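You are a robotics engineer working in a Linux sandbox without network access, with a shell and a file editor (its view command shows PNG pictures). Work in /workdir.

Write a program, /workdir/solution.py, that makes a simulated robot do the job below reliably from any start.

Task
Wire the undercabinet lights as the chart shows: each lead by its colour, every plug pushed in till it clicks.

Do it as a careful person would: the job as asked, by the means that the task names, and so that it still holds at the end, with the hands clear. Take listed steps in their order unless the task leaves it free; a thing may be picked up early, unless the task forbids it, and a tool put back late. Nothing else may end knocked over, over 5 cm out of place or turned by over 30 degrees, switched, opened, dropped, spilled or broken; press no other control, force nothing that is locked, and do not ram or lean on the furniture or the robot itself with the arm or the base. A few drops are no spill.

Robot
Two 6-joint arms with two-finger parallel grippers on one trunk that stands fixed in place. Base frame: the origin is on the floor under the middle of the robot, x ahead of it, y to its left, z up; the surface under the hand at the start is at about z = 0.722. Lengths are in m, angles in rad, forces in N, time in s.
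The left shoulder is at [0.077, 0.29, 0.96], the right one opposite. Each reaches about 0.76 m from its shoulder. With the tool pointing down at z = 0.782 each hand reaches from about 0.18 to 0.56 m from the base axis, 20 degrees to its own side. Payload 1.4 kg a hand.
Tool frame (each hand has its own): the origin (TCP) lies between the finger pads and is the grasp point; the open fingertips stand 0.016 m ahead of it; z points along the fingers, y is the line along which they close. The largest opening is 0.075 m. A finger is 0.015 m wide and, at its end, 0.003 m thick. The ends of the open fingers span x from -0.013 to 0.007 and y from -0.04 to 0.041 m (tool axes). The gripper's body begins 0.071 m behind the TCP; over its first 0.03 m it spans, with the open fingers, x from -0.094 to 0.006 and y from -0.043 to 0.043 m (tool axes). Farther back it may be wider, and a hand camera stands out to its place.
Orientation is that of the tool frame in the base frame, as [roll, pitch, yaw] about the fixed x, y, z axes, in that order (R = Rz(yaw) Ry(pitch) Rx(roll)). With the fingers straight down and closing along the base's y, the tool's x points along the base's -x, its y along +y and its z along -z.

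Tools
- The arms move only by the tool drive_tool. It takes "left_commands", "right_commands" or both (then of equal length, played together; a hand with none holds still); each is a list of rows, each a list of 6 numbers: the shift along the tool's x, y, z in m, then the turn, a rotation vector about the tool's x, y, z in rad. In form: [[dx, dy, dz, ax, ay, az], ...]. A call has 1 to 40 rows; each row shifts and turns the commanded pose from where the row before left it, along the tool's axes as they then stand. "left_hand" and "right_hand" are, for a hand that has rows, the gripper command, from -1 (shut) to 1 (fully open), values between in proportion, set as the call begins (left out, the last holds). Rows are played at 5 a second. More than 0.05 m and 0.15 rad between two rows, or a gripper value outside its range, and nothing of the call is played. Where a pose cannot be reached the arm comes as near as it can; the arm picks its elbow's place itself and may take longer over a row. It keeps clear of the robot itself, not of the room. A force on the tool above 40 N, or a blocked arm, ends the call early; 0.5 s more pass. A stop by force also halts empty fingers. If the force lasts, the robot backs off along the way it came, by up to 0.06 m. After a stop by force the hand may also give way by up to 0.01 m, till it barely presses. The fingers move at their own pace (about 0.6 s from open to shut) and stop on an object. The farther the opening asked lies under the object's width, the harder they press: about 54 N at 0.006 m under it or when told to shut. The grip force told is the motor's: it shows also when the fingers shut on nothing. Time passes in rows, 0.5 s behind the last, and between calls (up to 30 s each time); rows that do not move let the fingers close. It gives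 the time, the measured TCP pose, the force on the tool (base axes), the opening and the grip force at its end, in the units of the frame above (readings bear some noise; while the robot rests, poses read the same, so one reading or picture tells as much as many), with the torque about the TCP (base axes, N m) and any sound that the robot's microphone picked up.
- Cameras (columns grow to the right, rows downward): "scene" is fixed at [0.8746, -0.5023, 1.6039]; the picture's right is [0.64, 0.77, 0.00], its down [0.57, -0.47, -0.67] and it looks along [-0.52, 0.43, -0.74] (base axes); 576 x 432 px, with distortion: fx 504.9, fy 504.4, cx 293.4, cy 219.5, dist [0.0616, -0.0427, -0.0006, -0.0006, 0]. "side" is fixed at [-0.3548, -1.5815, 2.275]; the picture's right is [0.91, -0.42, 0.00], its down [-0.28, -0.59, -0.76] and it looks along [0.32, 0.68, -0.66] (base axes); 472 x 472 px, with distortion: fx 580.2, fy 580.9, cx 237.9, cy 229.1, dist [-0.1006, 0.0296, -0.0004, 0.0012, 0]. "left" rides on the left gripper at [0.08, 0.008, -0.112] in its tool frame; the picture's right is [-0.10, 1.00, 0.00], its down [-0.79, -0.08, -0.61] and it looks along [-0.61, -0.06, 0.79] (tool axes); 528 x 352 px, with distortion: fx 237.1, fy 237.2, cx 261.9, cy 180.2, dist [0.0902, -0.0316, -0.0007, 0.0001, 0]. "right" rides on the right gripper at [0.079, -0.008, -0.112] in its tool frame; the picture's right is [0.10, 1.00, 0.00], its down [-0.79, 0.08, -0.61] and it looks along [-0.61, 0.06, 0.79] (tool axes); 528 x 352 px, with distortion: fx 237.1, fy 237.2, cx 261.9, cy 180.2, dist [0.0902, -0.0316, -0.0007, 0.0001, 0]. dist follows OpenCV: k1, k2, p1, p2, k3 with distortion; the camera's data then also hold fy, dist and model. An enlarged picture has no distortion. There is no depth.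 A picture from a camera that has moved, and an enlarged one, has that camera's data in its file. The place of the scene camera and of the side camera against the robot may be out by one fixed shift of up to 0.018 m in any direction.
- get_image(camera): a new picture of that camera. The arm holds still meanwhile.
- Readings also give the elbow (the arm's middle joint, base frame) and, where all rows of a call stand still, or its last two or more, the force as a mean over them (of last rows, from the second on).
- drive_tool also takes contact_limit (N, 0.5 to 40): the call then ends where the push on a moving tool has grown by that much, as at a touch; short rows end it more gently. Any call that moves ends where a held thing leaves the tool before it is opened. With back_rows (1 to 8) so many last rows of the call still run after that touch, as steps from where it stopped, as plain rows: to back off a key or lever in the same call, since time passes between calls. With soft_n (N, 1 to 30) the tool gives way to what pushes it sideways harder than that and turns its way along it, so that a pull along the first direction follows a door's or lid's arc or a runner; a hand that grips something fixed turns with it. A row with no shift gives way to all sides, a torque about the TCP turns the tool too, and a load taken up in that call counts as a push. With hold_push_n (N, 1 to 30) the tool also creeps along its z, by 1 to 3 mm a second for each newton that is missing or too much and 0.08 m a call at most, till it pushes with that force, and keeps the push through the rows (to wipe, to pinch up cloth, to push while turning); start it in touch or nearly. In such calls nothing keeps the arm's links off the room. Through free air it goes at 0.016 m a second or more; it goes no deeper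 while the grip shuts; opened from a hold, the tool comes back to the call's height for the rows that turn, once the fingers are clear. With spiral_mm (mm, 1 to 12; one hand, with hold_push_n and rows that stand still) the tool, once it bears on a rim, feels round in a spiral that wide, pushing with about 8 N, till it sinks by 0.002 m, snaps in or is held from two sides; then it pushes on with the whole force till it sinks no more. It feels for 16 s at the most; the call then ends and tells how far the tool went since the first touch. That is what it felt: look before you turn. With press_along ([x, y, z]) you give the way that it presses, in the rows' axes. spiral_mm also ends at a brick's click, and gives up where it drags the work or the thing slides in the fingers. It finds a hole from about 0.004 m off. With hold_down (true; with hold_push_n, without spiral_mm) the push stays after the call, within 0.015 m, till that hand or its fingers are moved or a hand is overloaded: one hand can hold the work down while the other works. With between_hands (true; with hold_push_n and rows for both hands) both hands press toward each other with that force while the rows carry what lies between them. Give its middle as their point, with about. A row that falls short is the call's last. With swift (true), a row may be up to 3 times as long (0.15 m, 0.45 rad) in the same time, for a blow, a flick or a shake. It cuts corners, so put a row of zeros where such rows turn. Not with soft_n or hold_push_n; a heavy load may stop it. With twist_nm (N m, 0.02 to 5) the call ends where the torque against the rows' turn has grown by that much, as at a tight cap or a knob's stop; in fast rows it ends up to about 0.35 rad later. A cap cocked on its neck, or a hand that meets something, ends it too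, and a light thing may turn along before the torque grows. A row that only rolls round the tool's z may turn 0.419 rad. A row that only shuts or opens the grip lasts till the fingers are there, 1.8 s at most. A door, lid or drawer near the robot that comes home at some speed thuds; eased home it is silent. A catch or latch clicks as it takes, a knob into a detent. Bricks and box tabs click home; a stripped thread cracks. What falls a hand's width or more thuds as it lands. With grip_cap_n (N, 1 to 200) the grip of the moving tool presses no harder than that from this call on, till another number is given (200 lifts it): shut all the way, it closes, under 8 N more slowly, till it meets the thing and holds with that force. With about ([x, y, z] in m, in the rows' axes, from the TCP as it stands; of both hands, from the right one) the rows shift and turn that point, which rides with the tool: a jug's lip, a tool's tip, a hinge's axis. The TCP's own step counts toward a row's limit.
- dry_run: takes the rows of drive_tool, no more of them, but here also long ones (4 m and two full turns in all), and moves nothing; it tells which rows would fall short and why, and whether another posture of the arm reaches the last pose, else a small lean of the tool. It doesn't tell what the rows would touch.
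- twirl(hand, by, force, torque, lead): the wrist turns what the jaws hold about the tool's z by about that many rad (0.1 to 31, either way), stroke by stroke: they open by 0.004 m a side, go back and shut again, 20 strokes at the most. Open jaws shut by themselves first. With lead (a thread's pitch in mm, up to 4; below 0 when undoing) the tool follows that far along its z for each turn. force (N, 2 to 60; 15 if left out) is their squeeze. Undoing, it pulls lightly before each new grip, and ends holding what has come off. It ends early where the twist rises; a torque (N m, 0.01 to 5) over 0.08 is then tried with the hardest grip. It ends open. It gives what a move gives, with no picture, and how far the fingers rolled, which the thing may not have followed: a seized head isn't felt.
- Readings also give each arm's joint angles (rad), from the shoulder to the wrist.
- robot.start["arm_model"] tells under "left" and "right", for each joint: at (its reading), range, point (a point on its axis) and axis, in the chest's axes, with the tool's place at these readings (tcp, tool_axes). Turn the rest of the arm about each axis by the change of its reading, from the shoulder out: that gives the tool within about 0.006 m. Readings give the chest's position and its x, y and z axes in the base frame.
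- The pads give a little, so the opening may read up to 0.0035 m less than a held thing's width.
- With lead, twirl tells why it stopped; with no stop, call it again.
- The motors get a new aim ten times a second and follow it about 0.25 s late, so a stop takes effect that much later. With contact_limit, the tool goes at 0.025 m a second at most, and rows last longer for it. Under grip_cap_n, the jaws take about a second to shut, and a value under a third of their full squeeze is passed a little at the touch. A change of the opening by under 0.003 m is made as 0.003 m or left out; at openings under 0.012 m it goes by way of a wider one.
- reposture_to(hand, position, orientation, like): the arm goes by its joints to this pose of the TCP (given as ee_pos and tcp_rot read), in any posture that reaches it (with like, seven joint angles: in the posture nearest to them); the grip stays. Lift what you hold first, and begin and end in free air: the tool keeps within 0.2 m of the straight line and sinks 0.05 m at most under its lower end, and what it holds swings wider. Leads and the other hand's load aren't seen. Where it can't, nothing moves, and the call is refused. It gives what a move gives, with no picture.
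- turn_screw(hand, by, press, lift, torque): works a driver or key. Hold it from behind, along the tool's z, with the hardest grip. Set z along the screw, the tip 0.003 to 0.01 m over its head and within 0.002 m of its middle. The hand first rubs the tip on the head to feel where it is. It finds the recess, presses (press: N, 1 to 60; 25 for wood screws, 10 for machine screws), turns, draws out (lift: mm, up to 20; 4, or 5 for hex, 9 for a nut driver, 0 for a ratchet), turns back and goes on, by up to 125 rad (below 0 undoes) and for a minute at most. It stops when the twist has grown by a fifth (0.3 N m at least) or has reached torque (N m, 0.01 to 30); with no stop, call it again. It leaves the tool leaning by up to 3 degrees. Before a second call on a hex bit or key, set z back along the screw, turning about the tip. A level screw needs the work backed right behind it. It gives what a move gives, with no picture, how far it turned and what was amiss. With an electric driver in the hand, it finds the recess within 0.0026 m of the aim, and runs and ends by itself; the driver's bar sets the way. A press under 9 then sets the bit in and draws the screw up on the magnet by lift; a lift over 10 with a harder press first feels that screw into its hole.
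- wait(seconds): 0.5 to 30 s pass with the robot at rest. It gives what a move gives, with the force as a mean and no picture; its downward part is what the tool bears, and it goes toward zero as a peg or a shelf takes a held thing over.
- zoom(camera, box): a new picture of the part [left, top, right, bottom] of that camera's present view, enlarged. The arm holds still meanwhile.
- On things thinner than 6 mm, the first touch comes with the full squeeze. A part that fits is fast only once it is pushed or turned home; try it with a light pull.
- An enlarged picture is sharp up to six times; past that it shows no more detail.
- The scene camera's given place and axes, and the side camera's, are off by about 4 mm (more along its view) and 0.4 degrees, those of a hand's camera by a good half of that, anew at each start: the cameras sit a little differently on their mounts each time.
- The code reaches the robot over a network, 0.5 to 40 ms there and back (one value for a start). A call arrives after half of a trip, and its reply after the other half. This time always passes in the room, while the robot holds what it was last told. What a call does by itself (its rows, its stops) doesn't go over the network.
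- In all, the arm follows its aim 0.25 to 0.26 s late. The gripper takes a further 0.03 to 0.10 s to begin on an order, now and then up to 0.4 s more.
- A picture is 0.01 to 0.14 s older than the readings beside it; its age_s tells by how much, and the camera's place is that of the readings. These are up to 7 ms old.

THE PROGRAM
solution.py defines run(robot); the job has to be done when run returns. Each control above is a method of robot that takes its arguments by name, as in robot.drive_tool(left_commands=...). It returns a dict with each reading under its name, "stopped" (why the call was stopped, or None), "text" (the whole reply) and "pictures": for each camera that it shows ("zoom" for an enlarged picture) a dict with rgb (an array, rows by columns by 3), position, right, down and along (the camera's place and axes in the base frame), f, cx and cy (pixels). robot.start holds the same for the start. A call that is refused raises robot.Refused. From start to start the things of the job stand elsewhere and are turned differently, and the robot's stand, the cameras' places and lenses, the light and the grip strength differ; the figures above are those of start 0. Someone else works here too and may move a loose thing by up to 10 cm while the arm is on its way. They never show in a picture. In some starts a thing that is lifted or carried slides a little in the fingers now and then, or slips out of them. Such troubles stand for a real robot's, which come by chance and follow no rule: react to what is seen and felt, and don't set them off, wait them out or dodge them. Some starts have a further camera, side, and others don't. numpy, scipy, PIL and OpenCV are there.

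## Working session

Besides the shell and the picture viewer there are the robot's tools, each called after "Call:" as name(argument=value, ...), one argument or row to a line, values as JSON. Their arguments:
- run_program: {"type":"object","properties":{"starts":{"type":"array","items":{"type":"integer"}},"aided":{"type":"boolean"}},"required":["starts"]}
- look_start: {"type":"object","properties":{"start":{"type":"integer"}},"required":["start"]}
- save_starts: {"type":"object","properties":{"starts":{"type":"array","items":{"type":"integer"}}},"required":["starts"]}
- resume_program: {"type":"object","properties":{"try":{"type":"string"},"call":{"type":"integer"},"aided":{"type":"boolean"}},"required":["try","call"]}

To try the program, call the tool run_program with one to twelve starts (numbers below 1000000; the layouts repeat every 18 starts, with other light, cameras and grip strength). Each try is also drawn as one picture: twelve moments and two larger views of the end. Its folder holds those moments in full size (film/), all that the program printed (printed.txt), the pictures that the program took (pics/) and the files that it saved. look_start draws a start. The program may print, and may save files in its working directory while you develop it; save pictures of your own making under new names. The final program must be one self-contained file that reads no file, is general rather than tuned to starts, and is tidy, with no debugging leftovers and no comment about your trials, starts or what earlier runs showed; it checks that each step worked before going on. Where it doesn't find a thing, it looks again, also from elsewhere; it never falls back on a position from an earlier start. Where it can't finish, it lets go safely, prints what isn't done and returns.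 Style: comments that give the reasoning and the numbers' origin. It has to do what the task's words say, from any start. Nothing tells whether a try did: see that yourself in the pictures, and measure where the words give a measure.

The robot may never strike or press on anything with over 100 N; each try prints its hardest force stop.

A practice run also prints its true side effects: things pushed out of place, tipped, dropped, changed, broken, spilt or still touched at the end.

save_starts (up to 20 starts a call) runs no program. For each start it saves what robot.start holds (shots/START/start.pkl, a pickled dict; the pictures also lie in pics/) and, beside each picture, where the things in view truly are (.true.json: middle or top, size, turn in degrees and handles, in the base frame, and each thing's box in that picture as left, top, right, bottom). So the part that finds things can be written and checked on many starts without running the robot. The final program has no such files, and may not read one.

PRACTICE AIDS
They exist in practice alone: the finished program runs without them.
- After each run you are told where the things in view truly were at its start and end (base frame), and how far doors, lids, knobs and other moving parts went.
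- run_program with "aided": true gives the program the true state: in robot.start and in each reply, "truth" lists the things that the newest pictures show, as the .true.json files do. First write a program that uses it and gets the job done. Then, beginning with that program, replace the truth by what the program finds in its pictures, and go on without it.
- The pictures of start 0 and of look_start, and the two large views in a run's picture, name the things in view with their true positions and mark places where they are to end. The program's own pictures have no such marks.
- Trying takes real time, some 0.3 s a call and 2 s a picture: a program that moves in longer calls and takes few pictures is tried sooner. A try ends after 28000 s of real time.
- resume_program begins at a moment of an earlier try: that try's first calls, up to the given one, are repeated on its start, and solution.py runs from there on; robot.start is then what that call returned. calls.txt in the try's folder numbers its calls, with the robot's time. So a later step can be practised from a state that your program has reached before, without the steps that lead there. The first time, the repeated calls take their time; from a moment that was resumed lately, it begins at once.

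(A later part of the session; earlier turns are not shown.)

```bash
cd /workdir && sed -n 1,420p src/e_job.py
```

```text
# ---------------------------------------------------------------------------
# Grips
# ---------------------------------------------------------------------------

LYING = BODY_HALF[2]  # the height of a plug's axis on the table
TOUCHING, SEATED = -BODY_HALF[0] - PIN_LENGTH, -BODY_HALF[0]  # x of a plug's middle at the face and when home
HOVER = pose((0, 0, -0.045))  # from a grip to the pose from which the hand has its last look
OPENINGS = (0.032, 0.027, 0.022)  # the narrowest leaves 4 mm on either side of a plug
MOST_PUSH = 22  # beyond this the command leads the soft wrist so far that the arm counts as blocked


def at_socket(socket, x, roll=0.0):
    return pose((x, SOCKET_Y[socket], SOCKET_Z), turn([roll, 0, 0]))


def grip_on_plug(backward, pitch):
    """The tool's pose in the plug's frame. A forward grip has the camera on the cord's side.

    The fingertips end 1.5 mm above the plug's underside. In a forward grip they are 5 mm behind its
    middle, so that the fingers, which widen upward, stay clear of the socket's face.
    """
    tool = hand_pose((0, 0, 0), math.pi if backward else 0, pitch)
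    corners = place(tool, [(0.006, 0, 0.016), (-0.007, 0, 0.016)])
    along = 0 if backward else -0.005
    return shifted(tool, [along - corners[:, 0].mean(), 0, 0.0015 - LYING - corners[:, 2].min()])


def clear_of_board(tool, opening, margin=0.001):
    """Whether the fingers keep off the board and its units, and the rest of the hand off the table too."""
    points = []
    for hull in np.array(finger_hulls(opening)[:2]):
        points += [hull[:4] + part * (hull[4:] - hull[:4]) for part in np.linspace(0, 1, 9)]
    points, balls, radii = place(tool, np.vstack(points)), place(tool, HAND_BALLS[:, :3]), HAND_BALLS[:, 3]
    return (balls[:, 2] > radii).all() and all(
        gap_to_box(points, low - margin, high + margin).min() > 0 and (gap_to_box(balls, low, high) > radii).all()
        for low, high, _ in BOXES)


def takes(arm, tool, opening=OPENINGS[-1]):
    return clear_of_board(tool, opening) and arm.reaches(tool, tool @ HOVER)


def opening_for(tool, points):
    """The widest opening at which the fingertips come down inside of these table points and off the board."""
    tips = place(tool, (0, 0, 0.016))
    local = place(inverse(flat(*tips, hand_angles(tool)[0])), np.c_[points, np.zeros(len(points))])
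    room = np.abs(local[np.abs(local[:, 0]) < 0.011, 1]).min(initial=1)
    return next((opening for opening in OPENINGS if opening / 2 + 0.005 < room and clear_of_board(tool, opening)), OPENINGS[-1])


def roll_for(arm, socket, held):
    """The least roll about the plug's axis with which the arm can push it home, or None.

    Rolling the wrist toward the shoulder stretches the reach across the robot's middle.
    """
    for roll in -SIDES[arm.side] * np.array([0, 0.15, 0.3, 0.45]):
        gate, home = (at_socket(socket, x, roll) @ inverse(held) for x in (-0.06, SEATED))
        pressed = arm.pressing(home, place(home, held[:3, 3]), MOST_PUSH)
        # The fingers' hulls are about 2 mm too large at the front.
        if arm.reaches(gate, home, margin=0.1) and arm.allows(*pressed, 0.03) and clear_of_board(home, 0.013, -0.002):
            return roll
    return None


def plugging_grip(arm, plug, socket):
    """A forward grip in which the plug can be both picked up and pushed in with the least roll, or None."""
    options = []
    for pitch in (0.45, 0.55, 0.37, 0.62):
        grip = grip_on_plug(False, pitch)
        roll = roll_for(arm, socket, inverse(grip)) if takes(arm, upright(plug) @ grip) else None
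        if roll is not None:
            options.append((abs(roll), len(options), grip))
            if roll == 0:
                break
    return min(options)[-1] if options else None


def turning_grip(arm, plug):
    """Any grip that reaches the plug, or None. A backward one suits a plug that points at the robot."""
    for backward in (True, False):
        for pitch in (-0.15, 0, -0.3, 0.15, 0.3, -0.45, 0.45, 0.6):
            grip = grip_on_plug(backward, pitch)
            if takes(arm, upright(plug) @ grip):
                return grip
    return None


def cord_at(cord, spot):
    """The cord's frame at its point nearest to spot, with x either way along it. None at a crossing or a speck."""
    nearest = cord[np.linalg.norm(cord - spot, axis=1).argmin()]
    piece = cord[np.linalg.norm(cord - nearest, axis=1) < 0.012]
    if len(piece) < 8:
        return None
    spreads, axes = np.linalg.eigh(np.cov(piece.T))
    return flat(*piece.mean(0), LYING, math.atan2(axes[1, 1], axes[0, 1])) if spreads[1] > 5 * spreads[0] else None


# ---------------------------------------------------------------------------
# Pushing a plug in
# ---------------------------------------------------------------------------


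def in_hand(arm, colour, held):
    """The plug's pose in the tool frame, from a close look, and that view. It may have slid in the fingers."""
    view = arm.look(place(arm.tool, held[:3, 3] + 0.008 * held[:3, 0]), 3.5)
    # A plug that is held by two edges shows its roll in the opening: the body is then up to 3.6 mm wider.
    roll = float(np.interp(arm.width, (0.0135, 0.015, 0.0162, 0.0168), (0, 0.25, 0.5, 0.78)))
    moves = [(0, 0, 0)] + [(x, z, tilt) for x, z in ((0, 0), (-0.005, 0), (0.005, 0), (0, 0.004)) for tilt in (-0.3, 0, 0.3)]
    guesses = [rolled(held @ pose((x, 0, z), turn([0, tilt, 0])), angle) for x, z, tilt in moves for angle in {roll, -roll}]
    fit = fit_plug(View(view.picture, view.mount), colour, guesses, (0.002, 0.001, 0.002, 0.01 + roll / 4, 0.08, 0.01), True)
    say("inhand", mm(difference(fit.frame, held)), fit.count, round(fit.share, 2), arm.width); keep("held", view, [arm.tool @ fit.frame])  #D
    if fit.share < 0.45:
        raise Trouble("the %s plug isn't in the fingers as it should be" % colour)
    return upright(fit.frame, held[:3, 1]), view


class Push:
    """One go at pushing a held plug into a socket. axis is the plug's pose with its middle at x = 0."""

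    def __init__(self, arm, held, axis):
        self.arm, self.held, self.axis = arm, held, axis
        self.command, self.force = None, 0

    def tool_at(self, x):
        return shifted(self.axis, (x, 0, 0)) @ inverse(self.held)

    def report(self, text, plug=None):  #D
        say(text, mm(difference(self.arm.tool @ self.held if plug is None else plug, self.axis)), self.arm.force.round(1), extra(self.arm.reply))  #D

    def drive(self, commands):
        start = self.arm.read if self.command is None else self.command
        if self.arm.drive(commands, start=start, rest=1):
            self.command = commands[-1]
        else:  # a stop sets the command back to where the arm is
            self.command, self.force = None, 0

    def press(self, force, ahead=0.0005):
        """Change the push, with the unloaded aim a little ahead of where the plug has got to."""
        tool = self.tool_at((self.arm.tool @ self.held)[0, 3] + ahead)
        goal = self.arm.pressing(tool, place(tool, self.held[:3, 3]), force)[0]
        start, self.force = self.arm.read if self.command is None else self.command, force
        self.drive([nudged(start, difference(goal, start) / 2), goal])
        self.report("push %.0f" % force)  #D

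    def approach(self):
        """Bring the pin to the face in steps that all go forward, so that the joints' play stays taken up."""
        for x in (-0.036, -0.032, -0.029):
            self.arm.move(self.tool_at(x), rest=1)
        self.arm.learn(self.arm.look())
        self.report("gate2")  #D
        self.arm.move(self.tool_at(-0.026), self.tool_at(TOUCHING + 0.0024), rest=1)
        self.report("touch")  #D

    def find_hole(self):
        """Press lightly; if the pin stays on the face, rub it round about. Tells whether it has sunk in.

        The hole takes the pin from less than 1 mm off. Height is what the camera judges worst and where the
        arm is stiff, so the pin is rubbed up and down while a softer pull draws it to either side.
        """
        for size in (0, 0.002, 0.0035):
            self.press(2 if size == 0 else 6)
            self.press(4)
            if size and self.command is not None:
                phases = np.arange(1, 40) * 2 * math.pi / 39
                self.drive([shifted(self.command, size * np.array([0, 1.5 * math.sin(a), math.sin(5 * a)])) for a in phases])
                self.report("rub")  #D
            self.press(6)
            self.press(8)
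            plug = self.arm.measure(self.held)
            self.report("DEPTH %g" % size, plug)  #D
            if plug[0, 3] > TOUCHING + 0.0025:  # it sinks about 4.5 mm before it meets the catch
                return True
        return False

    def press_home(self):
        """Push ever harder, till a little past the click."""
        last = MOST_PUSH
        while self.force < last:
            self.press(self.force + 2)
            if "snap" in self.arm.sounds:
                last = min(last, self.force + 4)
            if self.command is None:
                break

    def relax(self):
        for force in self.force * np.array([0.6, 0.25, 0]):
            if self.command is not None:
                self.press(force, min(-0.001, SEATED - (self.arm.tool @ self.held)[0, 3]))


# ---------------------------------------------------------------------------
# The job
# ---------------------------------------------------------------------------

SIDES = {"left": 1, "right": -1}
# TCP places (x, y on the arm's side) for looking over the table. From the first two the camera sees the
# strip between the table's front and the board past the fingers; the others fill in and go farther afield.
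OUTLOOKS = ((-0.165, 0.14), (-0.13, 0.45), (-0.19, 0.33), (-0.05, 0.4), (-0.165, -0.05), (-0.15, 0.6))


def find_board(robot):
    """The board's frame in the base frame. The median of three cameras outvotes one that an arm blinds."""
    frames = [locate_board(robot.start["pictures"][camera]).frame for camera in ("scene", "left", "right")]
    x, y, heading = np.median([(frame[0, 3], frame[1, 3], heading_of(frame)) for frame in frames], 0)
    return flat(x, y, TABLE_HEIGHT, heading)


def side_of(colour):
    return "left" if SOCKET_Y[CHART[colour][1]] > 0 else "right"


def nearest_distance(points, spot):
    return np.linalg.norm(np.reshape(points, (-1, 2)) - spot[:2], axis=1).min(initial=1)


class Sight:
    """What a look over the table showed: a lead's loose plugs, and the points under it and under the others."""

    def __init__(self, colour):
        self.colour, self.plugs = colour, []
        self.own = self.others = np.zeros((0, 2))

    def add(self, view):
        points = coloured_points(view)
        self.own = np.vstack([self.own, points.pop(self.colour)])
        self.others = np.vstack([self.others, *points.values()])

    def places(self):
        return [plug[:2, 3] for plug in self.plugs]


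class Job:
    def __init__(self, robot):
        self.robot = robot
        board = find_board(robot)
        say("board", show(board))  #D
        self.arms = {side: Arm(robot, side, board) for side in SIDES}
        self.seated, self.calibrated = set(), set()
        self.arm = None  # the arm at work
        self.held = None  # the pose, in its tool frame, of the plug that it carries

    def open_sockets(self, colour):
        return [socket for socket in CHART[colour] if socket not in self.seated]

    # -- getting ready

    def park(self, arm):
        arm.travel(arm.from_base @ hand_pose((0.29, 0.45 * SIDES[arm.side], 0.93), 0.5 * SIDES[arm.side]))

    def use(self, side):
        """Give the table to that arm."""
        if self.arm is not self.arms[side]:
            self.park(self.arms["left" if side == "right" else "right"])
            self.arm = self.arms[side]
        if side not in self.calibrated:
            self.calibrate()
            self.calibrated.add(side)

    def calibrate(self):
        """Learn the arm's errors from views of the board in postures like those of the job."""
        arm, sign = self.arm, SIDES[self.arm.side]
        pictures = [self.robot.start["pictures"][arm.side]]
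        for y, heading in ((0.42, 0.3), (0.25, 0)):
            arm.travel(arm.from_base @ hand_pose((0.29, y * sign, 0.92), heading * sign), opening=MAX_OPENING)
            pictures.append(arm.look().picture)
        mount = mount_from_fingertips(pictures, arm.mount, arm.width)
        say("mount", None if mount is None else mm(difference(mount, arm.mount)))  #D
        arm.mount = arm.mount if mount is None else mount
        learnt = 0
        for x, y, z, heading, pitch in ((-0.12, 0.12, 0.2, 0, 0.1), (-0.11, 0.27, 0.14, -0.8, 0.2), (-0.09, 0.12, 0.13, 0.7, 0.1),
                                        (-0.07, 0.12, 0.11, 0, 0.45), (-0.06, 0.31, 0.11, -1.6, 0)):
            arm.travel(arm.above(hand_pose((x, y * sign, z), heading * sign, pitch), z))
            learnt += arm.learn(arm.look())
        if learnt < 3:
            raise Trouble("the %s camera doesn't find the board" % arm.side)

    # -- finding plugs

    def close_view(self, around, magnify):
        """An enlarged view without the gripper and the plugs that are already in their sockets."""
        view = self.arm.look(around, magnify)
        view.hide_gripper(view.mount, self.arm.width)
        for socket in self.seated:
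            view.hide(place(at_socket(socket, SEATED), box_corners(-BODY_HALF - 0.004, BODY_HALF + 0.004)))
        return view

    def spot(self, colour, near, magnify):
        """A close look at a plug that seems to lie about there. Gives its pose or None, and the view."""
        view = self.close_view(near[:3, 3], magnify)
        for rough in spot_plugs(view, colour):
            if np.linalg.norm(rough[:3, 3] - near[:3, 3]) < 0.025:
                fit = fit_lying_plug(view, colour, rough)
                say("spot", colour, show(near)[[0, 1, 3]], show(fit.frame), fit.count, round(fit.share, 2)); keep("spot", view, [fit.frame], False)  #D
                if fit.share > 0.5 and fit.count > 50:
                    return fit.frame, view
        say("no plug at", show(near)[[0, 1, 3]]); keep("gone", view, [], False)  #D
        return None, view

    def survey(self, colour):
        """Look over the arm's side of the table, and farther afield till all of the lead's loose plugs are seen."""
        arm, sight, count = self.arm, Sight(colour), len(self.open_sockets(colour))
        for index, (x, y) in enumerate(OUTLOOKS):
            if index >= 2 and len(sight.plugs) >= count:
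                break
            y *= SIDES[arm.side]
            arm.travel(arm.above(hand_pose((x, y, 0.28)), 0.28), opening=0)
            arm.learn(arm.look())
            view = self.close_view((x + 0.065, y, 0), 2)
            sight.add(view)
            keep("survey", view, [], False)  #D
            for rough in spot_plugs(view, colour):
                if len(sight.plugs) < count and nearest_distance(sight.places(), rough[:3, 3]) > 0.014:
                    plug = self.spot(colour, rough, 5)[0]
                    if plug is not None and nearest_distance(sight.places(), plug[:3, 3]) > 0.012:
                        sight.plugs.append(plug)
        sight.plugs.sort(key=lambda plug: SIDES[arm.side] * plug[1, 3])
        say("SURVEY", colour, *[show(p) for p in sight.plugs], "truth", *truth_plugs(self.robot.last, arm, colour))  #D
        return sight

    # -- picking up and putting down

    def close_on(self, tool, opening):
        """Come straight down to that pose and shut the fingers."""
        arm, over = self.arm, shifted(tool, [0, 0, 0.016])
        arm.move(over, step=0.015, rest=2, opening=opening)
        arm.settle(over, 0.0015)
        arm.move(tool, step=0.008, rest=1)
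        arm.settle(tool, 0.0015)
        arm.grip(0)
        say("closed", arm.width, mm(difference(arm.tool, tool)), arm.force.round(1), opening)  #D

    def pick(self, colour, seen, grip):
        arm = self.arm
        arm.travel(upright(seen) @ grip @ HOVER, opening=OPENINGS[0])
        plug, view = self.spot(colour, seen, 2.5)
        if plug is None or plug[:3, 0] @ seen[:3, 0] < 0.85:
            raise Trouble("the %s plug doesn't lie as it was seen" % colour)
        tool = upright(plug) @ grip
        view.hide(place(plug, box_corners(-BODY_HALF - 0.0015, BODY_HALF + 0.0015)))
        self.close_on(tool, opening_for(tool, np.vstack(list(coloured_points(view).values()))))
        # The pads give by about 0.8 mm. A cord between finger and plug would add 3 mm or more.
        if not 0.0115 < arm.width < 2 * half_extent(plug[:3, :3].T @ tool[:3, 1]) + 0.001:
            raise Trouble("the fingers closed on something other than the %s plug alone" % colour)
        self.held = inverse(arm.tool) @ upright(plug)
        self.held[1, 3] = 0  # the fingers centre it

    def lost_end(self, sight):
        """Where the cord runs out of sight, over the table's edge or onto the board, as the pose of a plug."""
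        known = sight.places() + [(-0.03, SOCKET_Y[socket]) for socket in CHART[sight.colour] if socket in self.seated]
        ends = []
        for point in sight.own[::3]:
            around = sight.own[np.linalg.norm(sight.own - point, axis=1) < 0.03]
            if len(around) >= 20 and nearest_distance(known, point) > 0.07:
                ends.append((point, point - around.mean(0)))  # at an end the cord lies all to one side
        if not ends:
            raise Trouble("a %s plug and its cord are out of sight" % sight.colour)
        point, way = max(ends, key=lambda end: np.linalg.norm(end[1]))
        return flat(*point, LYING, math.atan2(way[1], way[0]))

    def pick_by_cord(self, sight, plug):
        """Take the cord as near as may be behind a plug that the fingers can't get at."""
        arm, behind = self.arm, place(plug, (-0.04, 0, 0))
        for spot in sorted(sight.own[::2], key=lambda point: math.dist(point, behind[:2])):
            free = nearest_distance(sight.others, spot) > 0.018 and nearest_distance(sight.places(), spot) > 0.034
            cord = cord_at(sight.own, spot) if free and spot[0] > TABLE_FRONT + 0.015 else None
            if cord is None or math.dist(spot, behind[:2]) > 0.12:
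                continue
            if cord[:3, 0] @ (plug[:3, 3] - cord[:3, 3]) < 0:
                cord = cord @ flat(0, 0, 0, math.pi)
            grip = turning_grip(arm, cord)
            if grip is not None:
                break
        else:
            raise Trouble("no grip reaches a %s plug or its cord" % sight.colour)
        arm.travel(cord @ grip @ HOVER, opening=OPENINGS[0])
        view = self.close_view(cord[:3, 3], 2)
        points = coloured_points(view)[sight.colour]
        keep("cord", view, [cord], False)  #D
        again = cord_at(points, cord[:2, 3]) if nearest_distance(points, cord[:3, 3]) < 0.03 else None
        if again is None:
            raise Trouble("the %s cord doesn't lie as it was seen" % sight.colour)
        # A cord is thin, so the fingertips go right down to the table.
        tool = shifted(cord, again[:3, 3] - cord[:3, 3] - [0, 0, 0.0015]) @ grip
        self.close_on(tool, opening_for(tool, sight.others))
        if not 0.001 < arm.width < 0.006:
            raise Trouble("the fingers didn't close on the %s cord alone" % sight.colour)
        self.held = inverse(arm.tool) @ flat(*plug[:2, 3], LYING, heading_of(plug))

    def set_down(self, goal):
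        arm, tool = self.arm, shifted(goal, [0, 0, 0.002]) @ inverse(self.held)
        arm.move(shifted(tool, [0, 0, 0.015]))
        arm.move(tool, step=0.008)
        arm.grip(OPENINGS[1])
        self.held = None
        arm.move(shifted(arm.tool, [0, 0, 0.03]), rest=0)

    # -- turning plugs toward the board

    def landing(self, sight, way, cost):
        """The cheapest place where the held plug can be set down so that it can then be plugged in.

        The wrist's roll lets a backward grip bring the pin to about 1 rad from straight away from the
        shoulder, and no nearer; way tells to which side.
        """
        arm, socket = self.arm, self.open_sockets(sight.colour)[0]
        spots = [np.array([x, SIDES[arm.side] * y]) for x in (-0.11, -0.085, -0.135) for y in np.arange(0.04, 0.5, 0.03)]
        for spot in sorted(spots, key=lambda spot: cost(spot) + 0.1 * abs(spot[0] + 0.11) + crowding(sight, spot)):
            for offset in (0, 1.0, 1.15, 1.3, 1.45):
                goal = flat(*spot, LYING, arm.azimuth(spot) + way * offset)
                if takes(arm, goal @ inverse(self.held), OPENINGS[1]) and plugging_grip(arm, goal, socket) is not None:
                    say("landing", show(goal), way)  #D
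                    return goal
        raise Trouble("there is no place to turn the %s plug" % sight.colour)

    def swing(self, sight, way):
        """Turn a whole lead round: lift it by the held plug till it hangs, and lay it out toward way along y.

        The cord springs back to a U, so one plug can't be turned alone. Hanging, the U turns with the hand;
```

```bash
cd /workdir && sed -n '421,$p' src/e_job.py
```

```text
        the other plug comes down about 0.2 m from the held one and then points at the board too.
        """
        arm = self.arm
        goal = self.landing(sight, way, lambda spot: 0.05 * abs(spot[1]) + crowding(sight, spot + [0.03, -0.2 * way]))
        tool = goal @ inverse(self.held)
        for x, z in itertools.product((-0.125, -0.1, -0.075), (0.44, 0.42)):  # a lead is 0.47 m long in all
            top = np.array([x, goal[1, 3] - 0.14 * way, z])
            azimuth = arm.azimuth(top)
            first = np.clip(arm.angles(arm.tool)[0], azimuth - 1.8, azimuth + 1.8)
            last = azimuth + wrapped(arm.angles(tool)[0] - azimuth)
            if arm.reaches(arm.leaning_out(top, first, 0.75), arm.leaning_out(top, last, 0.75), margin=0.02):
                break
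        else:
            raise Trouble("the %s arm can't lift the %s lead high enough" % (arm.side, sight.colour))
        arm.move(arm.above(arm.tool, 0.07), arm.leaning_out((arm.tool[:3, 3] + top) / 2, first, 0.25),
                 arm.leaning_out(top, first, 0.75), arm.leaning_out(top, last, 0.75), step=0.02, rest=8)
        snap(self.robot, "hang"); say("hang", showh(arm.tool), *truth_plugs(self.robot.last, arm, sight.colour))  #D
        low = arm.above(tool, 0.1)
        arm.move(arm.leaning_out([*(0.85 * top[:2] + 0.15 * low[:2, 3]), 0.33], last, 0.45), low, step=0.02)
        self.set_down(goal)

    def shift(self, sight, plug):
        """Carry the held plug to a free place within the cord's easy reach of its other end."""
        arm = self.arm
        ends = [(-0.04, SOCKET_Y[socket]) for socket in CHART[sight.colour] if socket in self.seated]
        anchor = (ends + [other[:2, 3] for other in sight.plugs if other is not plug] + [plug[:2, 3]])[0]
        pointing = wrapped(heading_of(plug) - arm.azimuth(plug[:3, 3]))
        way = np.sign(pointing if abs(pointing) < 2.4 else plug[1, 3] - anchor[1]) or 1
        goal = self.landing(sight, way, lambda spot: 0.1 * math.dist(spot, plug[:2, 3]) + max(0, abs(math.dist(spot, anchor) - 0.18) - 0.06))
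        arm.travel(arm.above(goal @ inverse(self.held), 0.06), 0.09)
        self.set_down(goal)

    # -- plugging in

    def line_up(self, colour, socket):
        """Stop with the pin 17 mm before the socket, and look at both from there."""
        arm, roll = self.arm, roll_for(self.arm, socket, self.held)
        if roll is not None:
            for x in (-0.062, -0.054, -0.047, -0.041):
                arm.move(at_socket(socket, x, roll) @ inverse(self.held), rest=1 + (x == -0.041))
            arm.learn(arm.look())
            self.held, view = in_hand(arm, colour, self.held)
            roll = roll_for(arm, socket, self.held)
        if roll is None:
            raise Trouble("the %s arm can't push into %s in this grip" % (arm.side, socket))
        hole = fit_socket(view, socket)
        say("hole", socket, roll, ((hole.frame[:3, 3] - at_socket(socket, 0)[:3, 3]) * 1e3).round(2), hole.share)  #D
        axis = pose(hole.frame[:3, 3], turn([roll, 0, 0])) if hole.share > 0.5 else at_socket(socket, 0, roll)
        # Colour bleeds outward in a picture, so the plug seems about 1 mm nearer, and so higher, than it is.
        return Push(arm, self.held, shifted(axis, (0, 0, 0.0005)))

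    def plug_in(self, colour, socket):
        arm = self.arm
        before = at_socket(socket, -0.07, roll_for(arm, socket, self.held) or 0) @ inverse(self.held)
        arm.move(arm.above(arm.tool, 0.08), arm.above(before, 0.08), rest=0)
        for _ in range(3):
            push = self.line_up(colour, socket)
            arm.sounds = ""
            push.approach()
            if push.find_hole():
                push.press_home()
            push.relax()
            plug = arm.measure(self.held)
            push.report("SEATED %s" % socket if "snap" in arm.sounds else "MISSED %s" % socket, plug)  #D
            if "snap" in arm.sounds or plug[0, 3] > SEATED - 0.001:
                self.seated.add(socket)
                self.let_go()
                return self.make_sure(colour, socket)
            arm.move(push.tool_at(-0.035), push.tool_at(-0.06), step=0.008)
        raise Trouble("the %s plug doesn't go into %s" % (colour, socket))

    def let_go(self):
        self.arm.grip(OPENINGS[1])
        self.held = None
        self.arm.move(self.arm.tool @ HOVER, step=0.015, rest=0)

    def inspect(self, colour, socket):
        """Look down on a socket. Gives its plug's pose, or None; an open hole is noted as still to be done."""
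        arm, home = self.arm, at_socket(socket, SEATED)
        arm.travel(arm.above(hand_pose((-0.07, home[1, 3], CRUISE_HEIGHT), 0, 0.1), CRUISE_HEIGHT), opening=0.06)
        arm.learn(arm.look())
        view = arm.look(home[:3, 3], 3.5)
        view.hide_gripper(view.mount, arm.width)
        guesses = [rolled(shifted(home, (-out, 0, 0)), roll) for out in (0, 0.005) for roll in (0, 0.4, -0.4, 0.78)]
        fit = fit_plug(view, colour, guesses, (0.003, 0.0005, 0.0003, 0.2, 0.03, 0.03))
        say("INSPECT", socket, mm(difference(fit.frame, home)), round(fit.share, 2), "hole", fit_socket(view, socket).share, "truth", *truth_plugs(self.robot.last, arm, colour)); keep("check", view, [fit.frame])  #D
        if fit.share > 0.45:
            return fit.frame
        if fit_socket(view, socket).share > 0.5:
            self.seated.discard(socket)
        return None

    def make_sure(self, colour, socket):
        """See that the plug's body is up against the face, and take it anew and push again if it isn't."""
        arm = self.arm
        for _ in range(2):
            plug = self.inspect(colour, socket)
            if plug is None or plug[0, 3] > SEATED - 0.0012:
                return
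            held = inverse(grip_on_plug(False, 0.55))
            push = Push(arm, held, at_socket(socket, 0, roll_for(arm, socket, held) or 0))
            arm.move(push.tool_at(plug[0, 3]) @ HOVER, opening=OPENINGS[1])
            arm.learn(arm.look())
            self.close_on(push.tool_at(plug[0, 3]), OPENINGS[1])
            arm.sounds = ""
            push.press_home()
            push.relax()
            self.let_go()

    # -- a lead

    def advance(self, colour, by_cord):
        """Look at a lead and take the next step with it."""
        self.use(side_of(colour))
        arm, sockets, sight = self.arm, self.open_sockets(colour), self.survey(colour)
        plugs = sight.plugs
        facing_robot = len(sockets) == 2 and len(plugs) > 0 and np.mean([plug[0, 0] for plug in plugs]) < -0.5
        if not by_cord and not facing_robot:
            for plug, socket in zip(plugs, sockets):
                grip = plugging_grip(arm, plug, socket)
                if grip is not None:
                    self.pick(colour, plug, grip)
                    return self.plug_in(colour, socket)
        # Seen along its pin, a plug has the other to its left or right; the swing lays it out past that one.
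        ways = [-SIDES[arm.side]] * len(plugs)
        if len(plugs) == 2:
            ways = [-np.sign(place(inverse(upright(plug)), other[:3, 3])[1]) for plug, other in (plugs, plugs[::-1])]
        for way, plug in sorted(zip(ways, plugs), key=lambda entry: entry[0] * SIDES[arm.side]):
            grip = None if by_cord else turning_grip(arm, plug)
            if grip is not None:
                self.pick(colour, plug, grip)
                return self.swing(sight, way) if facing_robot else self.shift(sight, plug)
        plug = plugs[0] if plugs else self.lost_end(sight)
        say("BY CORD", show(plug))  #D
        self.pick_by_cord(sight, plug)
        self.shift(sight, plug)

    def recover(self):
        """Put down what is still held, midway between the table's front and the board, and raise the hand."""
        arm = self.arm
        try:
            if self.held is not None and arm.grip(0) > 0.001:
                plug = arm.tool @ self.held
                arm.move(shifted(arm.tool, (min(0, -0.05 - plug[0, 3]), 0, 0)), step=0.01, rest=0)
                goal = flat(-0.11, plug[1, 3], LYING, heading_of(plug))
                arm.travel(arm.above(goal @ inverse(self.held), 0.06), 0.07)
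                self.set_down(goal)
        except Trouble:
            pass  # then it is let go where it is
        self.held = None
        arm.grip(max(arm.width, OPENINGS[1]))
        arm.drive([shifted(arm.read, (0, 0, np.clip(CRUISE_HEIGHT - arm.tool[2, 3], 0, 0.06)))])

    def attempt(self, step, *arguments):
        """Run a step, and tell whether it went through."""
        try:
            step(*arguments)
            return True
        except (Trouble, self.robot.Refused) as trouble:
            print("Trying anew:", trouble)
            say("TROUBLE", trouble); snap(self.robot, "trouble")  #D
            if self.arm is not None:
                self.recover()
            return False

    def wire(self, colour):
        """A lead takes three steps if all goes well. After two mishaps in a row it is moved by its cord."""
        mishaps = 0
        for _ in range(9):
            if self.open_sockets(colour):
                mishaps = 0 if self.attempt(self.advance, colour, mishaps % 3 == 2) else mishaps + 1

    def review(self, colour):
        self.use(side_of(colour))
        for socket in CHART[colour]:
            if socket in self.seated:
                self.make_sure(colour, socket)

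    def run(self):
        # On each side the lead with the inner sockets goes first, so that the other is laid over its loop.
        order = sorted(CHART, key=lambda colour: (side_of(colour), abs(SOCKET_Y[CHART[colour][1]])))
        for _ in range(2):
            for colour in order:
                self.wire(colour)
            for colour in order[::-1]:
                self.attempt(self.review, colour)
            if len(self.seated) == len(SOCKET_Y):
                break
            break  #D
        if self.arm is not None:
            self.attempt(self.park, self.arm)
        missing = ["%s in %s" % (colour, socket) for colour in CHART for socket in self.open_sockets(colour)]
        print("Not done: " + ", ".join(missing) if missing else "All eight plugs are in.")
        say("END", missing, CALLS); snap(self.robot, "end")  #D


def crowding(sight, spot):
    """By how much the other leads come nearer to that spot than the 6 cm that fingers and a springing plug need."""
    return max(0, 0.06 - nearest_distance(sight.others, spot))


def run(robot):
    robot = Counted(robot)  #D
    Job(robot).run()
```

```bash
cd /workdir && for r in runs/016_start0 runs/016_start17; do echo == $r; grep "landing\|hang\|SURVEY\|TROUBLE\|closed\|BY CORD\|board\|STOPPED" $r/log.txt | cut -c1-260; done; cat tmp/lib.py; cat tmp/t17.py
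```

```text
== runs/016_start0
[0] board [424.4  -1.5 722.    2.    0.    0. ]
[23] SURVEY blue [-180.8  338.3    7.  -160.2   -0.1   -1.2] [-195.   377.6    7.1 -160.     0.8   -1.1] truth [-177.  389.    7.  -70.   90.] [-164.  349.    7.  -70.   90.]
[28] closed 0.0129 [ 0.1 -0.  -0.  -0.   0.   0.2] [-2.4 -1.7  3.7] 0.032
[28] landing [-110.    40.     6.9 -105.7    0.     0. ] -1.0
[31] hang [-127.1  179.9  435.5   79.2  -12.7  -40.8] [-108.  184.  431.  -11.   77.] [-39. 236.  23. 161.  13.]
[44] SURVEY blue [-104.    38.9    7.2  -95.     1.1   -1.9] [-59.4 231.5   7.   30.7  -0.9   0. ] truth [-98.  46.   7. -33.  90.] [-46. 237.   7. 166.  90.]
[49] closed 0.0129 [-0.3 -1.4  0.  -0.4  0.   0.2] [-2.8  1.9  5. ] 0.032
[87] SURVEY blue [-55.9 217.6   7.   44.4   0.5   0.9] truth [ -9. -18.  36.  83.  90.] [-44. 223.   7. 134.  90.]
[92] closed 0.0129 [ 1.   0.4  0.4  0.4 -0.1  0. ] [-0.4  0.7  2.5] 0.032
[131] SURVEY red [-44.4 451.1   7.1 144.1  -0.9   1.5] [-19.4 484.8   7.1 144.   -0.8   1.3] truth [   3.  490.    7. -126.   90.] [ -23.  457.    7. -126.   90.]
[140] closed 0.0129 [ 1.1  0.3 -0.8 -0.  -0.  -0.1] [-5.7 -1.7  1.5] 0.032
[140] landing [-110.    40.     6.9 -105.7    0.     0. ] -1.0
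[143] hang [-125.1  180.6  438.8   78.9  -13.4  -40.3] [-107.  183.  433.  -11.   98.] [-44. 174.  22. 113.  25.]
[156] SURVEY red [-105.1   36.8    9.7  -63.6   14.4   -2.2] [-40.2 167.8   7.3 -28.8  -1.1  -2.6] truth [-99.  45.  11.  27.  74.] [-29. 173.   7.  61.  90.]
[162] closed 0.0129 [ 0.6 -0.3 -0.  -0.1 -0.2 -0.3] [-0.4  2.   4.7] 0.022
[199] SURVEY red [-40.8 167.5   7.2 -25.4  -1.   -2.6] truth [-6. 74. 36. 90. 90.] [-30. 173.   7.  65.  90.]
[209] closed 0.0129 [-0.4 -6.9  0.8 -1.9  0.1 -0.9] [-7.6  3.9 20.2] 0.032
[307] SURVEY green [-170.8 -260.2    7.  -157.9    0.1   -1.5] [-155.2 -298.9    7.2 -158.4   -1.1   -1. ] truth [-175. -250.    7.  -68.   90.] [-161. -290.    7.  -68.   90.]
[312] closed 0.0129 [ 0.2  0.8 -0.4 -0.2  0.1 -0.2] [-0.  -0.2  3.1] 0.032
[312] landing [-110.  -100.     6.9   92.3    0.     0. ] 1.0
[315] hang [-129.6 -238.4  436.3  -89.9   -6.8   41.9] [ -63. -266.   19.    1.   41.] [-122. -230.  434.  180.   88.]
[328] SURVEY green [-103.4 -100.8    8.6   87.6   -3.6   16.2] [ -65.2 -274.4    7.2    6.     1.1    1.1] truth [ -70. -268.    7.   97.   90.] [-102.  -94.   10.  176.   90.]
[336] closed 0.018 [-0.  -1.4 -0.6 -0.   0.2 -0.4] [1.5 1.4 4.4] 0.032
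[382] SURVEY green [ -66.3 -272.3    7.1  -11.8    0.8    1. ] truth [ -71. -266.    7.   78.   90.] [-11. -64.  36.  91.  91.]
[388] closed 0.0132 [ 0.7 -2.   0.5 -0.2 -0.1 -0.3] [-2.4  1.1  2.5] 0.032
[435] SURVEY yellow [-192.2 -406.8    7.4  161.7   -2.3    1.8] [-206.1 -446.2    7.2  160.9   -1.1   -1.7] truth [-202. -397.    7. -109.   90.] [-217. -436.    7. -109.   90.]
[440] closed 0.0129 [-1.2 -0.1 -0.7  0.1  0.1  0. ] [-1.9  3.   4.2] 0.032
[440] landing [-110.  -190.     6.9   77.1    0.     0. ] 1.0
[443] hang [-130.  -327.9  435.7 -102.4   -1.9   42.4] [ -72. -368.   23.    2.   16.] [-127. -322.  431.  167.   78.]
[456] SURVEY yellow [-105.1 -186.8   11.3   42.2   23.5    4.2] [ -70.9 -368.4    7.3  -21.1    0.2   -5.3] truth [ -79. -362.    7.   69.   90.] [-107. -180.   12.  132.   65.]
[464] closed 0.0129 [-0.9  0.2  0.5 -0.2  0.4 -0.1] [-3.4 -1.9  4.3] 0.022
[503] SURVEY yellow [ -81.6 -321.4    7.2  -72.    -1.2   -1.6] truth [ -88. -315.    7.   18.   90.] [-7. 28. 36. 90. 90.]
[510] closed 0.0129 [ 0.  -0.2  0.3 -0.3 -0.   0.5] [-3.6 -1.6  4.2] 0.032
== runs/016_start17
[0] board [ 540.  -100.5  722.    -0.1    0.     0. ]
[26] SURVEY blue [-184.8  291.4    6.9  157.2    0.1   -0.4] [-167.6  329.5    7.   156.5   -0.3   -0.9] truth [-180.  332.    7. -113.   90.] [-196.  293.    7. -113.   90.]
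[31] closed 0.013 [-0.9  0.3  0.3  0.  -0.1 -0.3] [ 5.1 -1.6  3.7] 0.032
[31] landing [-110.    40.     6.9 -110.     0.     0. ] -1.0
[34] hang [-128.4  177.7  435.    72.4   -9.9  -41. ] [-126.  177.  431.  -18.   91.] [-59. 181.  19. 158.  40.]
[47] SURVEY blue [-108.2   40.7    8.5  -90.2    0.6  -26.5] [-50.3 183.8   7.  -24.5   0.2  -1.2] truth [-119.   43.   10.    0.   90.] [-61. 186.   7.  65.  90.]
[53] closed 0.0185 [ 0.4 -0.1  1.  -0.6 -0.   0.2] [ 2.  -0.2  4.3] 0.032
[53] TROUBLE the fingers closed on something other than the blue plug alone
[64] SURVEY blue [-108.3   40.8    8.6  -89.6    0.9  -28.1] [-50.3 183.8   7.  -24.4   0.2  -1.3] truth [-119.   43.   10.    0.   90.] [-61. 186.   7.  65.  90.]
[69] closed 0.0181 [ 0.5 -0.9  0.5 -0.2  0.1 -0.1] [-1.1  0.2  1.6] 0.032
[179] SURVEY blue [-52.7 178.    6.9  23.6   0.2  -0.2] truth [-24. -20.  36.  90.  90.] [-64. 180.   7. 114.  90.]
[188] closed 0.013 [-0.4  0.5  0.3  0.3  0.1 -0.1] [-1.9  2.   3.8] 0.032
[226] SURVEY red [   9.8  455.5    7.1 -149.4    0.8   -1.7] [ -11.6  491.5    7.2 -149.4    1.7   -0.7] truth [-23. 495.   7. -59.  90.] [ -2. 459.   7. -59.  90.]
[234] closed 0.013 [ 0.5  0.9 -1.1  0.1  0.1  0.2] [-9.8 -1.8  3.3] 0.032
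[234] landing [ -85.    40.     6.9 -108.1    0.     0. ] -1.0
[237] hang [-125.4  179.2  432.6   76.   -11.1  -40.7] [-126.  178.  430.  -14.   99.] [-49. 169.  21. 150.  30.]
[250] SURVEY red [-79.1  41.    8.8 -65.8   9.2  -1.9] [-36.6 161.    7.6 -45.9  -2.5  -3.1] truth [-90.  44.  10.  24.  79.] [-48. 164.   7.  45.  90.]
[261] closed 0.013 [ 0.2  0.7 -0.7 -0.1 -0.1  0.2] [ 4.9 -4.1 -1. ] 0.022
[299] SURVEY red [-42.6 157.6   7.1 -11.6  -0.8  -1.4] truth [-24.  72.  36.  90.  89.] [-53. 160.   7.  79.  90.]
[309] closed 0.0134 [ 2.2 -4.1  1.1 -0.9 -0.5  0.6] [ 0.8 -1.4  7.3] 0.032
[310] STOPPED stops so far: 1, the hardest at 45 N / stopped in row 7 (left hand): the force on the tool passed its limit at 45 N (the readings are from after the stop); the commanded pose is now the measured one
[310] TROUBLE the left arm was stopped: stopped in row 7 (left hand): the force on the tool passed its limit at 45 N (the readings are from after the stop); the commanded pose is now the measured one
[314] STOPPED stops so far: 2, the hardest at 45 N / stopped in row 6 (left hand): the force on the tool passed its limit at 42 N (the readings are from after the stop); the commanded pose is now the measured one
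[323] SURVEY red [-41.7 172.7   7.1  24.   -0.8   1.3] truth [-24.  72.  36.  90.  89.] [-52. 175.   7. 114.  90.]
[334] closed 0.013 [ 2.9  0.2  0.4  0.3 -0.9  0. ] [-5.5  3.8  7.1] 0.027
[387] SURVEY green [ -83.2 -258.7    7.2 -157.4   -0.9   -1.6] [ -66.8 -297.2    7.2 -156.5    1.    -2.1] truth [ -94. -257.    7.  -67.   90.] [ -76. -295.    7.  -67.   90.]
[395] closed 0.0132 [-2.5  3.8  2.7  1.   1.   0.2] [ 0.6  1.4 19.2] 0.022
[395] landing [-135.  -220.     6.9   54.1    0.     0. ] 1.0
[398] hang [-135.3 -347.1  423.5 -129.    -9.    43.8] [ -75. -394.   14.  -36.   62.] [-134. -353.  418.  141.   90.]
[411] SURVEY green [-124.3 -218.1    8.4   77.2    1.6   19.3] [ -68.7 -380.8    7.    -0.6    0.5   -1.1] truth [ -79. -379.    7.   89.   90.] [-135. -216.   10.  168.   90.]
[419] closed 0.0187 [-0.   0.5 -0.4  0.1 -0.1 -0. ] [ 1.2 -1.2  2. ] 0.032
[419] TROUBLE the fingers closed on something other than the green plug alone
[430] SURVEY green [-124.6 -217.7    8.4   77.8    1.7   19. ] [ -68.7 -380.7    7.1   -0.5    0.8   -0.9] truth [ -79. -379.    7.   89.   90.] [-136. -216.   10.  168.   90.]
[436] closed 0.0187 [-0.   0.2  0.4  0.1  0.1 -0.4] [-0.8 -0.6  4.3] 0.032
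[436] TROUBLE the fingers closed on something other than the green plug alone
[447] SURVEY green [-124.6 -217.1    8.3   78.     1.3   19.2] [ -68.7 -380.8    7.1   -0.5    0.7   -0.9] truth [ -79. -379.    7.   89.   90.] [-136. -215.   10.  169.   90.]
[447] BY CORD [-124.6 -217.1    8.3   78.     1.3   19.2]
[454] closed 0.0021 [ 2.5 -0.6  0.1 -0.  -0.5 -0.2] [-2.5  1.   3.2] 0.032
[454] landing [-110.  -220.     6.9   80.1    0.     0. ] 1.0
[467] SURVEY green [ -99.4 -218.3    8.5   73.6   -1.3   22.6] [ -68.4 -381.4    7.1    2.9    0.9   -1.3] truth [ -79. -380.    7.   93.   90.] [-111. -216.   10.  163.   90.]
[473] closed 0.0183 [ 1.1 -0.6  0.1  0.1  0.  -0.1] [-4.5  1.2  3.2] 0.032
[473] TROUBLE the fingers closed on something other than the green plug alone
[484] SURVEY green [ -98.8 -218.2    7.8   73.1   -0.7   11.4] [ -68.1 -381.3    7.1    2.9    0.7   -1.1] truth [ -79. -380.    7.   93.   90.] [-110. -216.   10.  163.   90.]
[491] closed 0.0185 [ 0.9  0.2 -0.9  0.3 -0.2 -0.2] [-4.   0.6  1.9] 0.022
[491] TROUBLE the fingers closed on something other than the green plug alone
[502] SURVEY green [ -99.  -218.     7.8   70.9   -0.8   12.2] [ -68.3 -381.2    7.1    3.     1.    -1. ] truth [ -79. -380.    7.   93.   90.] [-110. -216.   10.  161.   90.]
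[502] BY CORD [ -99.  -218.     7.8   70.9   -0.8   12.2]
[507] closed 0.0021 [ 0.8 -0.   0.1  0.   0.1 -0.4] [ 0.2 -0.6  2.9] 0.032
[507] landing [-110.  -220.     6.9   71.5    0.     0. ] 1.0
[520] SURVEY green [-100.6 -223.2    7.6   60.6   -1.4    6.1] [ -68.3 -381.3    7.2    3.     1.2   -1.1] truth [ -79. -380.    7.   93.   90.] [-112. -221.    9.  150.   90.]
[530] closed 0.0174 [ 0.2 -0.2 -0.3  0.   0.1 -0.2] [-0.9 -0.1  1.8] 0.032
[568] SURVEY green [ -81.4 -373.3    7.1   -2.6    0.9    0.8] truth [ -92. -372.    7.   87.   90.] [-24. -66.  36.  90.  90.]
[573] closed 0.013 [ 0.4 -0.2  1.2  0.2 -0.2 -0.1] [-3.1  1.7  4.2] 0.022
[596] STOPPED stops so far: 3, the hardest at 45 N / stopped in row 3 (right hand): the arm was blocked; the commanded pose is now the measured one
[610] SURVEY yellow [-137.7 -263.4    7.6  154.     3.    -1.5] [-167.6 -324.8    7.2  165.8   -0.2   -4. ] truth [-148. -262.    7. -116.   90.] [-177. -323.    7. -104.   90.]
[616] closed 0.013 [-0.1  0.8 -0.6 -0.1  0.2 -0.2] [-4.5  1.   2.7] 0.032
[616] landing [-110.  -160.     6.9   63.6    0.     0. ] 1.0
[619] hang [-128.  -296.9  435.1 -119.7   -9.4   41.3] [ -64. -359.   21.  -15.   30.] [-130. -298.  431.  150.   90.]
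[632] SURVEY yellow [-106.  -158.3    9.6   47.    12.4    5.6] [ -70.1 -354.9    7.5  -16.2   -1.3    5.1] truth [ -80. -353.    7.   73.   90.] [-117. -156.   11.  135.   71.]
[642] closed 0.013 [-0.8  1.3 -0.5  0.1  0.  -0. ] [ 0.  -0.6  0.5] 0.022
[682] SURVEY yellow [ -79.3 -319.7    6.9  -64.1   -0.1   -0.9] truth [ -89. -317.    7.   26.   90.] [-24.  26.  36.  90.  90.]
[688] closed 0.013 [ 0.4 -0.8  0.9  0.  -0.1  0.3] [-4.3  1.4  2.8] 0.032
[764] closed 0.0132 [ 0.1  0.5 -1.3  0.3  0.3 -0. ] [-3.5  2.3  2.7] 0.027
import pickle,time,sys,glob
say=keep=lambda *a,**k:None
for f in ('a_geom','b_vision','c_plugs','d_arm'): exec(open(f'/workdir/src/{f}.py').read())
np.set_printoptions(precision=4,suppress=True,linewidth=200)
class Fake:
    def __init__(s,n): s.start=pickle.load(open(f'/workdir/shots/{n}/start.pkl','rb'))
def show(T): return np.round(np.r_[T[:3, 3] * 1e3, np.degrees(Rotation.from_matrix(T[:3, :3]).as_euler("ZYX"))], 1)
def mm(t): return np.round(np.r_[t[:3] * 1e3, np.degrees(t[3:])], 1)
def loadv(f):
    d=pickle.load(open(f,'rb'));p=d['picture'];p['rgb']=cv2.imdecode(np.frombuffer(p['png'],np.uint8),1)
    v=View(p,d['camera']);v.mount=d['mount'];v.width=d['width'];v.frames=d['frames'];v.picture=p;return v
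def over(v,f,c,k=3,half=(75,95)):
    tint = np.maximum(v.rgb @ np.float32(OPPONENTS[c]), 0) / (v.rgb.max(2) + 15) * 3
    dark = -np.sqrt(v.rgb.max(2) + 8) / 3
    o=plug_outline(v,f);found,e,ac=find_edges(v,plug_channels(v,c),o,f,2.5);px=v.pixels(place(f,o[:,:3]))
    c0=v.pixels(f[:3,3]).astype(int);x0,y0=max(0,c0[0]-half[0]),max(0,c0[1]-half[1])
    im=cv2.resize(v.rgb[y0:y0+2*half[1],x0:x0+2*half[0],::-1].clip(0,255)*1.2,None,fx=k,fy=k,interpolation=cv2.INTER_CUBIC).clip(0,255).astype(np.uint8).copy()
    for p,q,fo in zip(px,e,found):
        cv2.circle(im,tuple(((p-[x0,y0]+.5)*k-.5).round().astype(int).tolist()),1,(255,0,255),-1)
        if fo: cv2.circle(im,tuple(((q-[x0,y0]+.5)*k-.5).round().astype(int).tolist()),1,(255,255,0),-1)
    return im
sys.path.insert(0,'/workdir/tmp');from mont import mont
exec(open('tmp/lib.py').read())
exec(open('src/e_job.py').read())
boards=pickle.load(open('tmp/boards18.pkl','rb'))
for n,side,s in ((17,'left','DIMMER B'),(17,'left','DIMMER IN'),(4,'right','DIMMER A'),(1,'right','DIMMER A'),(0,'left','DIMMER B')):
    arm=Arm(Fake(n),side,boards[n]);print(n,s)
    for p in (0.45,0.55,0.62,0.7):
        held=inverse(grip_on_plug(False,p));out=[]
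        for roll in (0,0.15,0.3,0.45):
            home=at_socket(s,SEATED,-SIDES[side]*roll)@inverse(held)
            j=arm.reading_for(home)[1];k=arm.pressing(home,place(home,held[:3,3]),22)[1]
            out.append('-' if j is None else '%s>%s'%(j[2:].round(2),k[3:5].round(2)))
        print('  ',p,*out)
```

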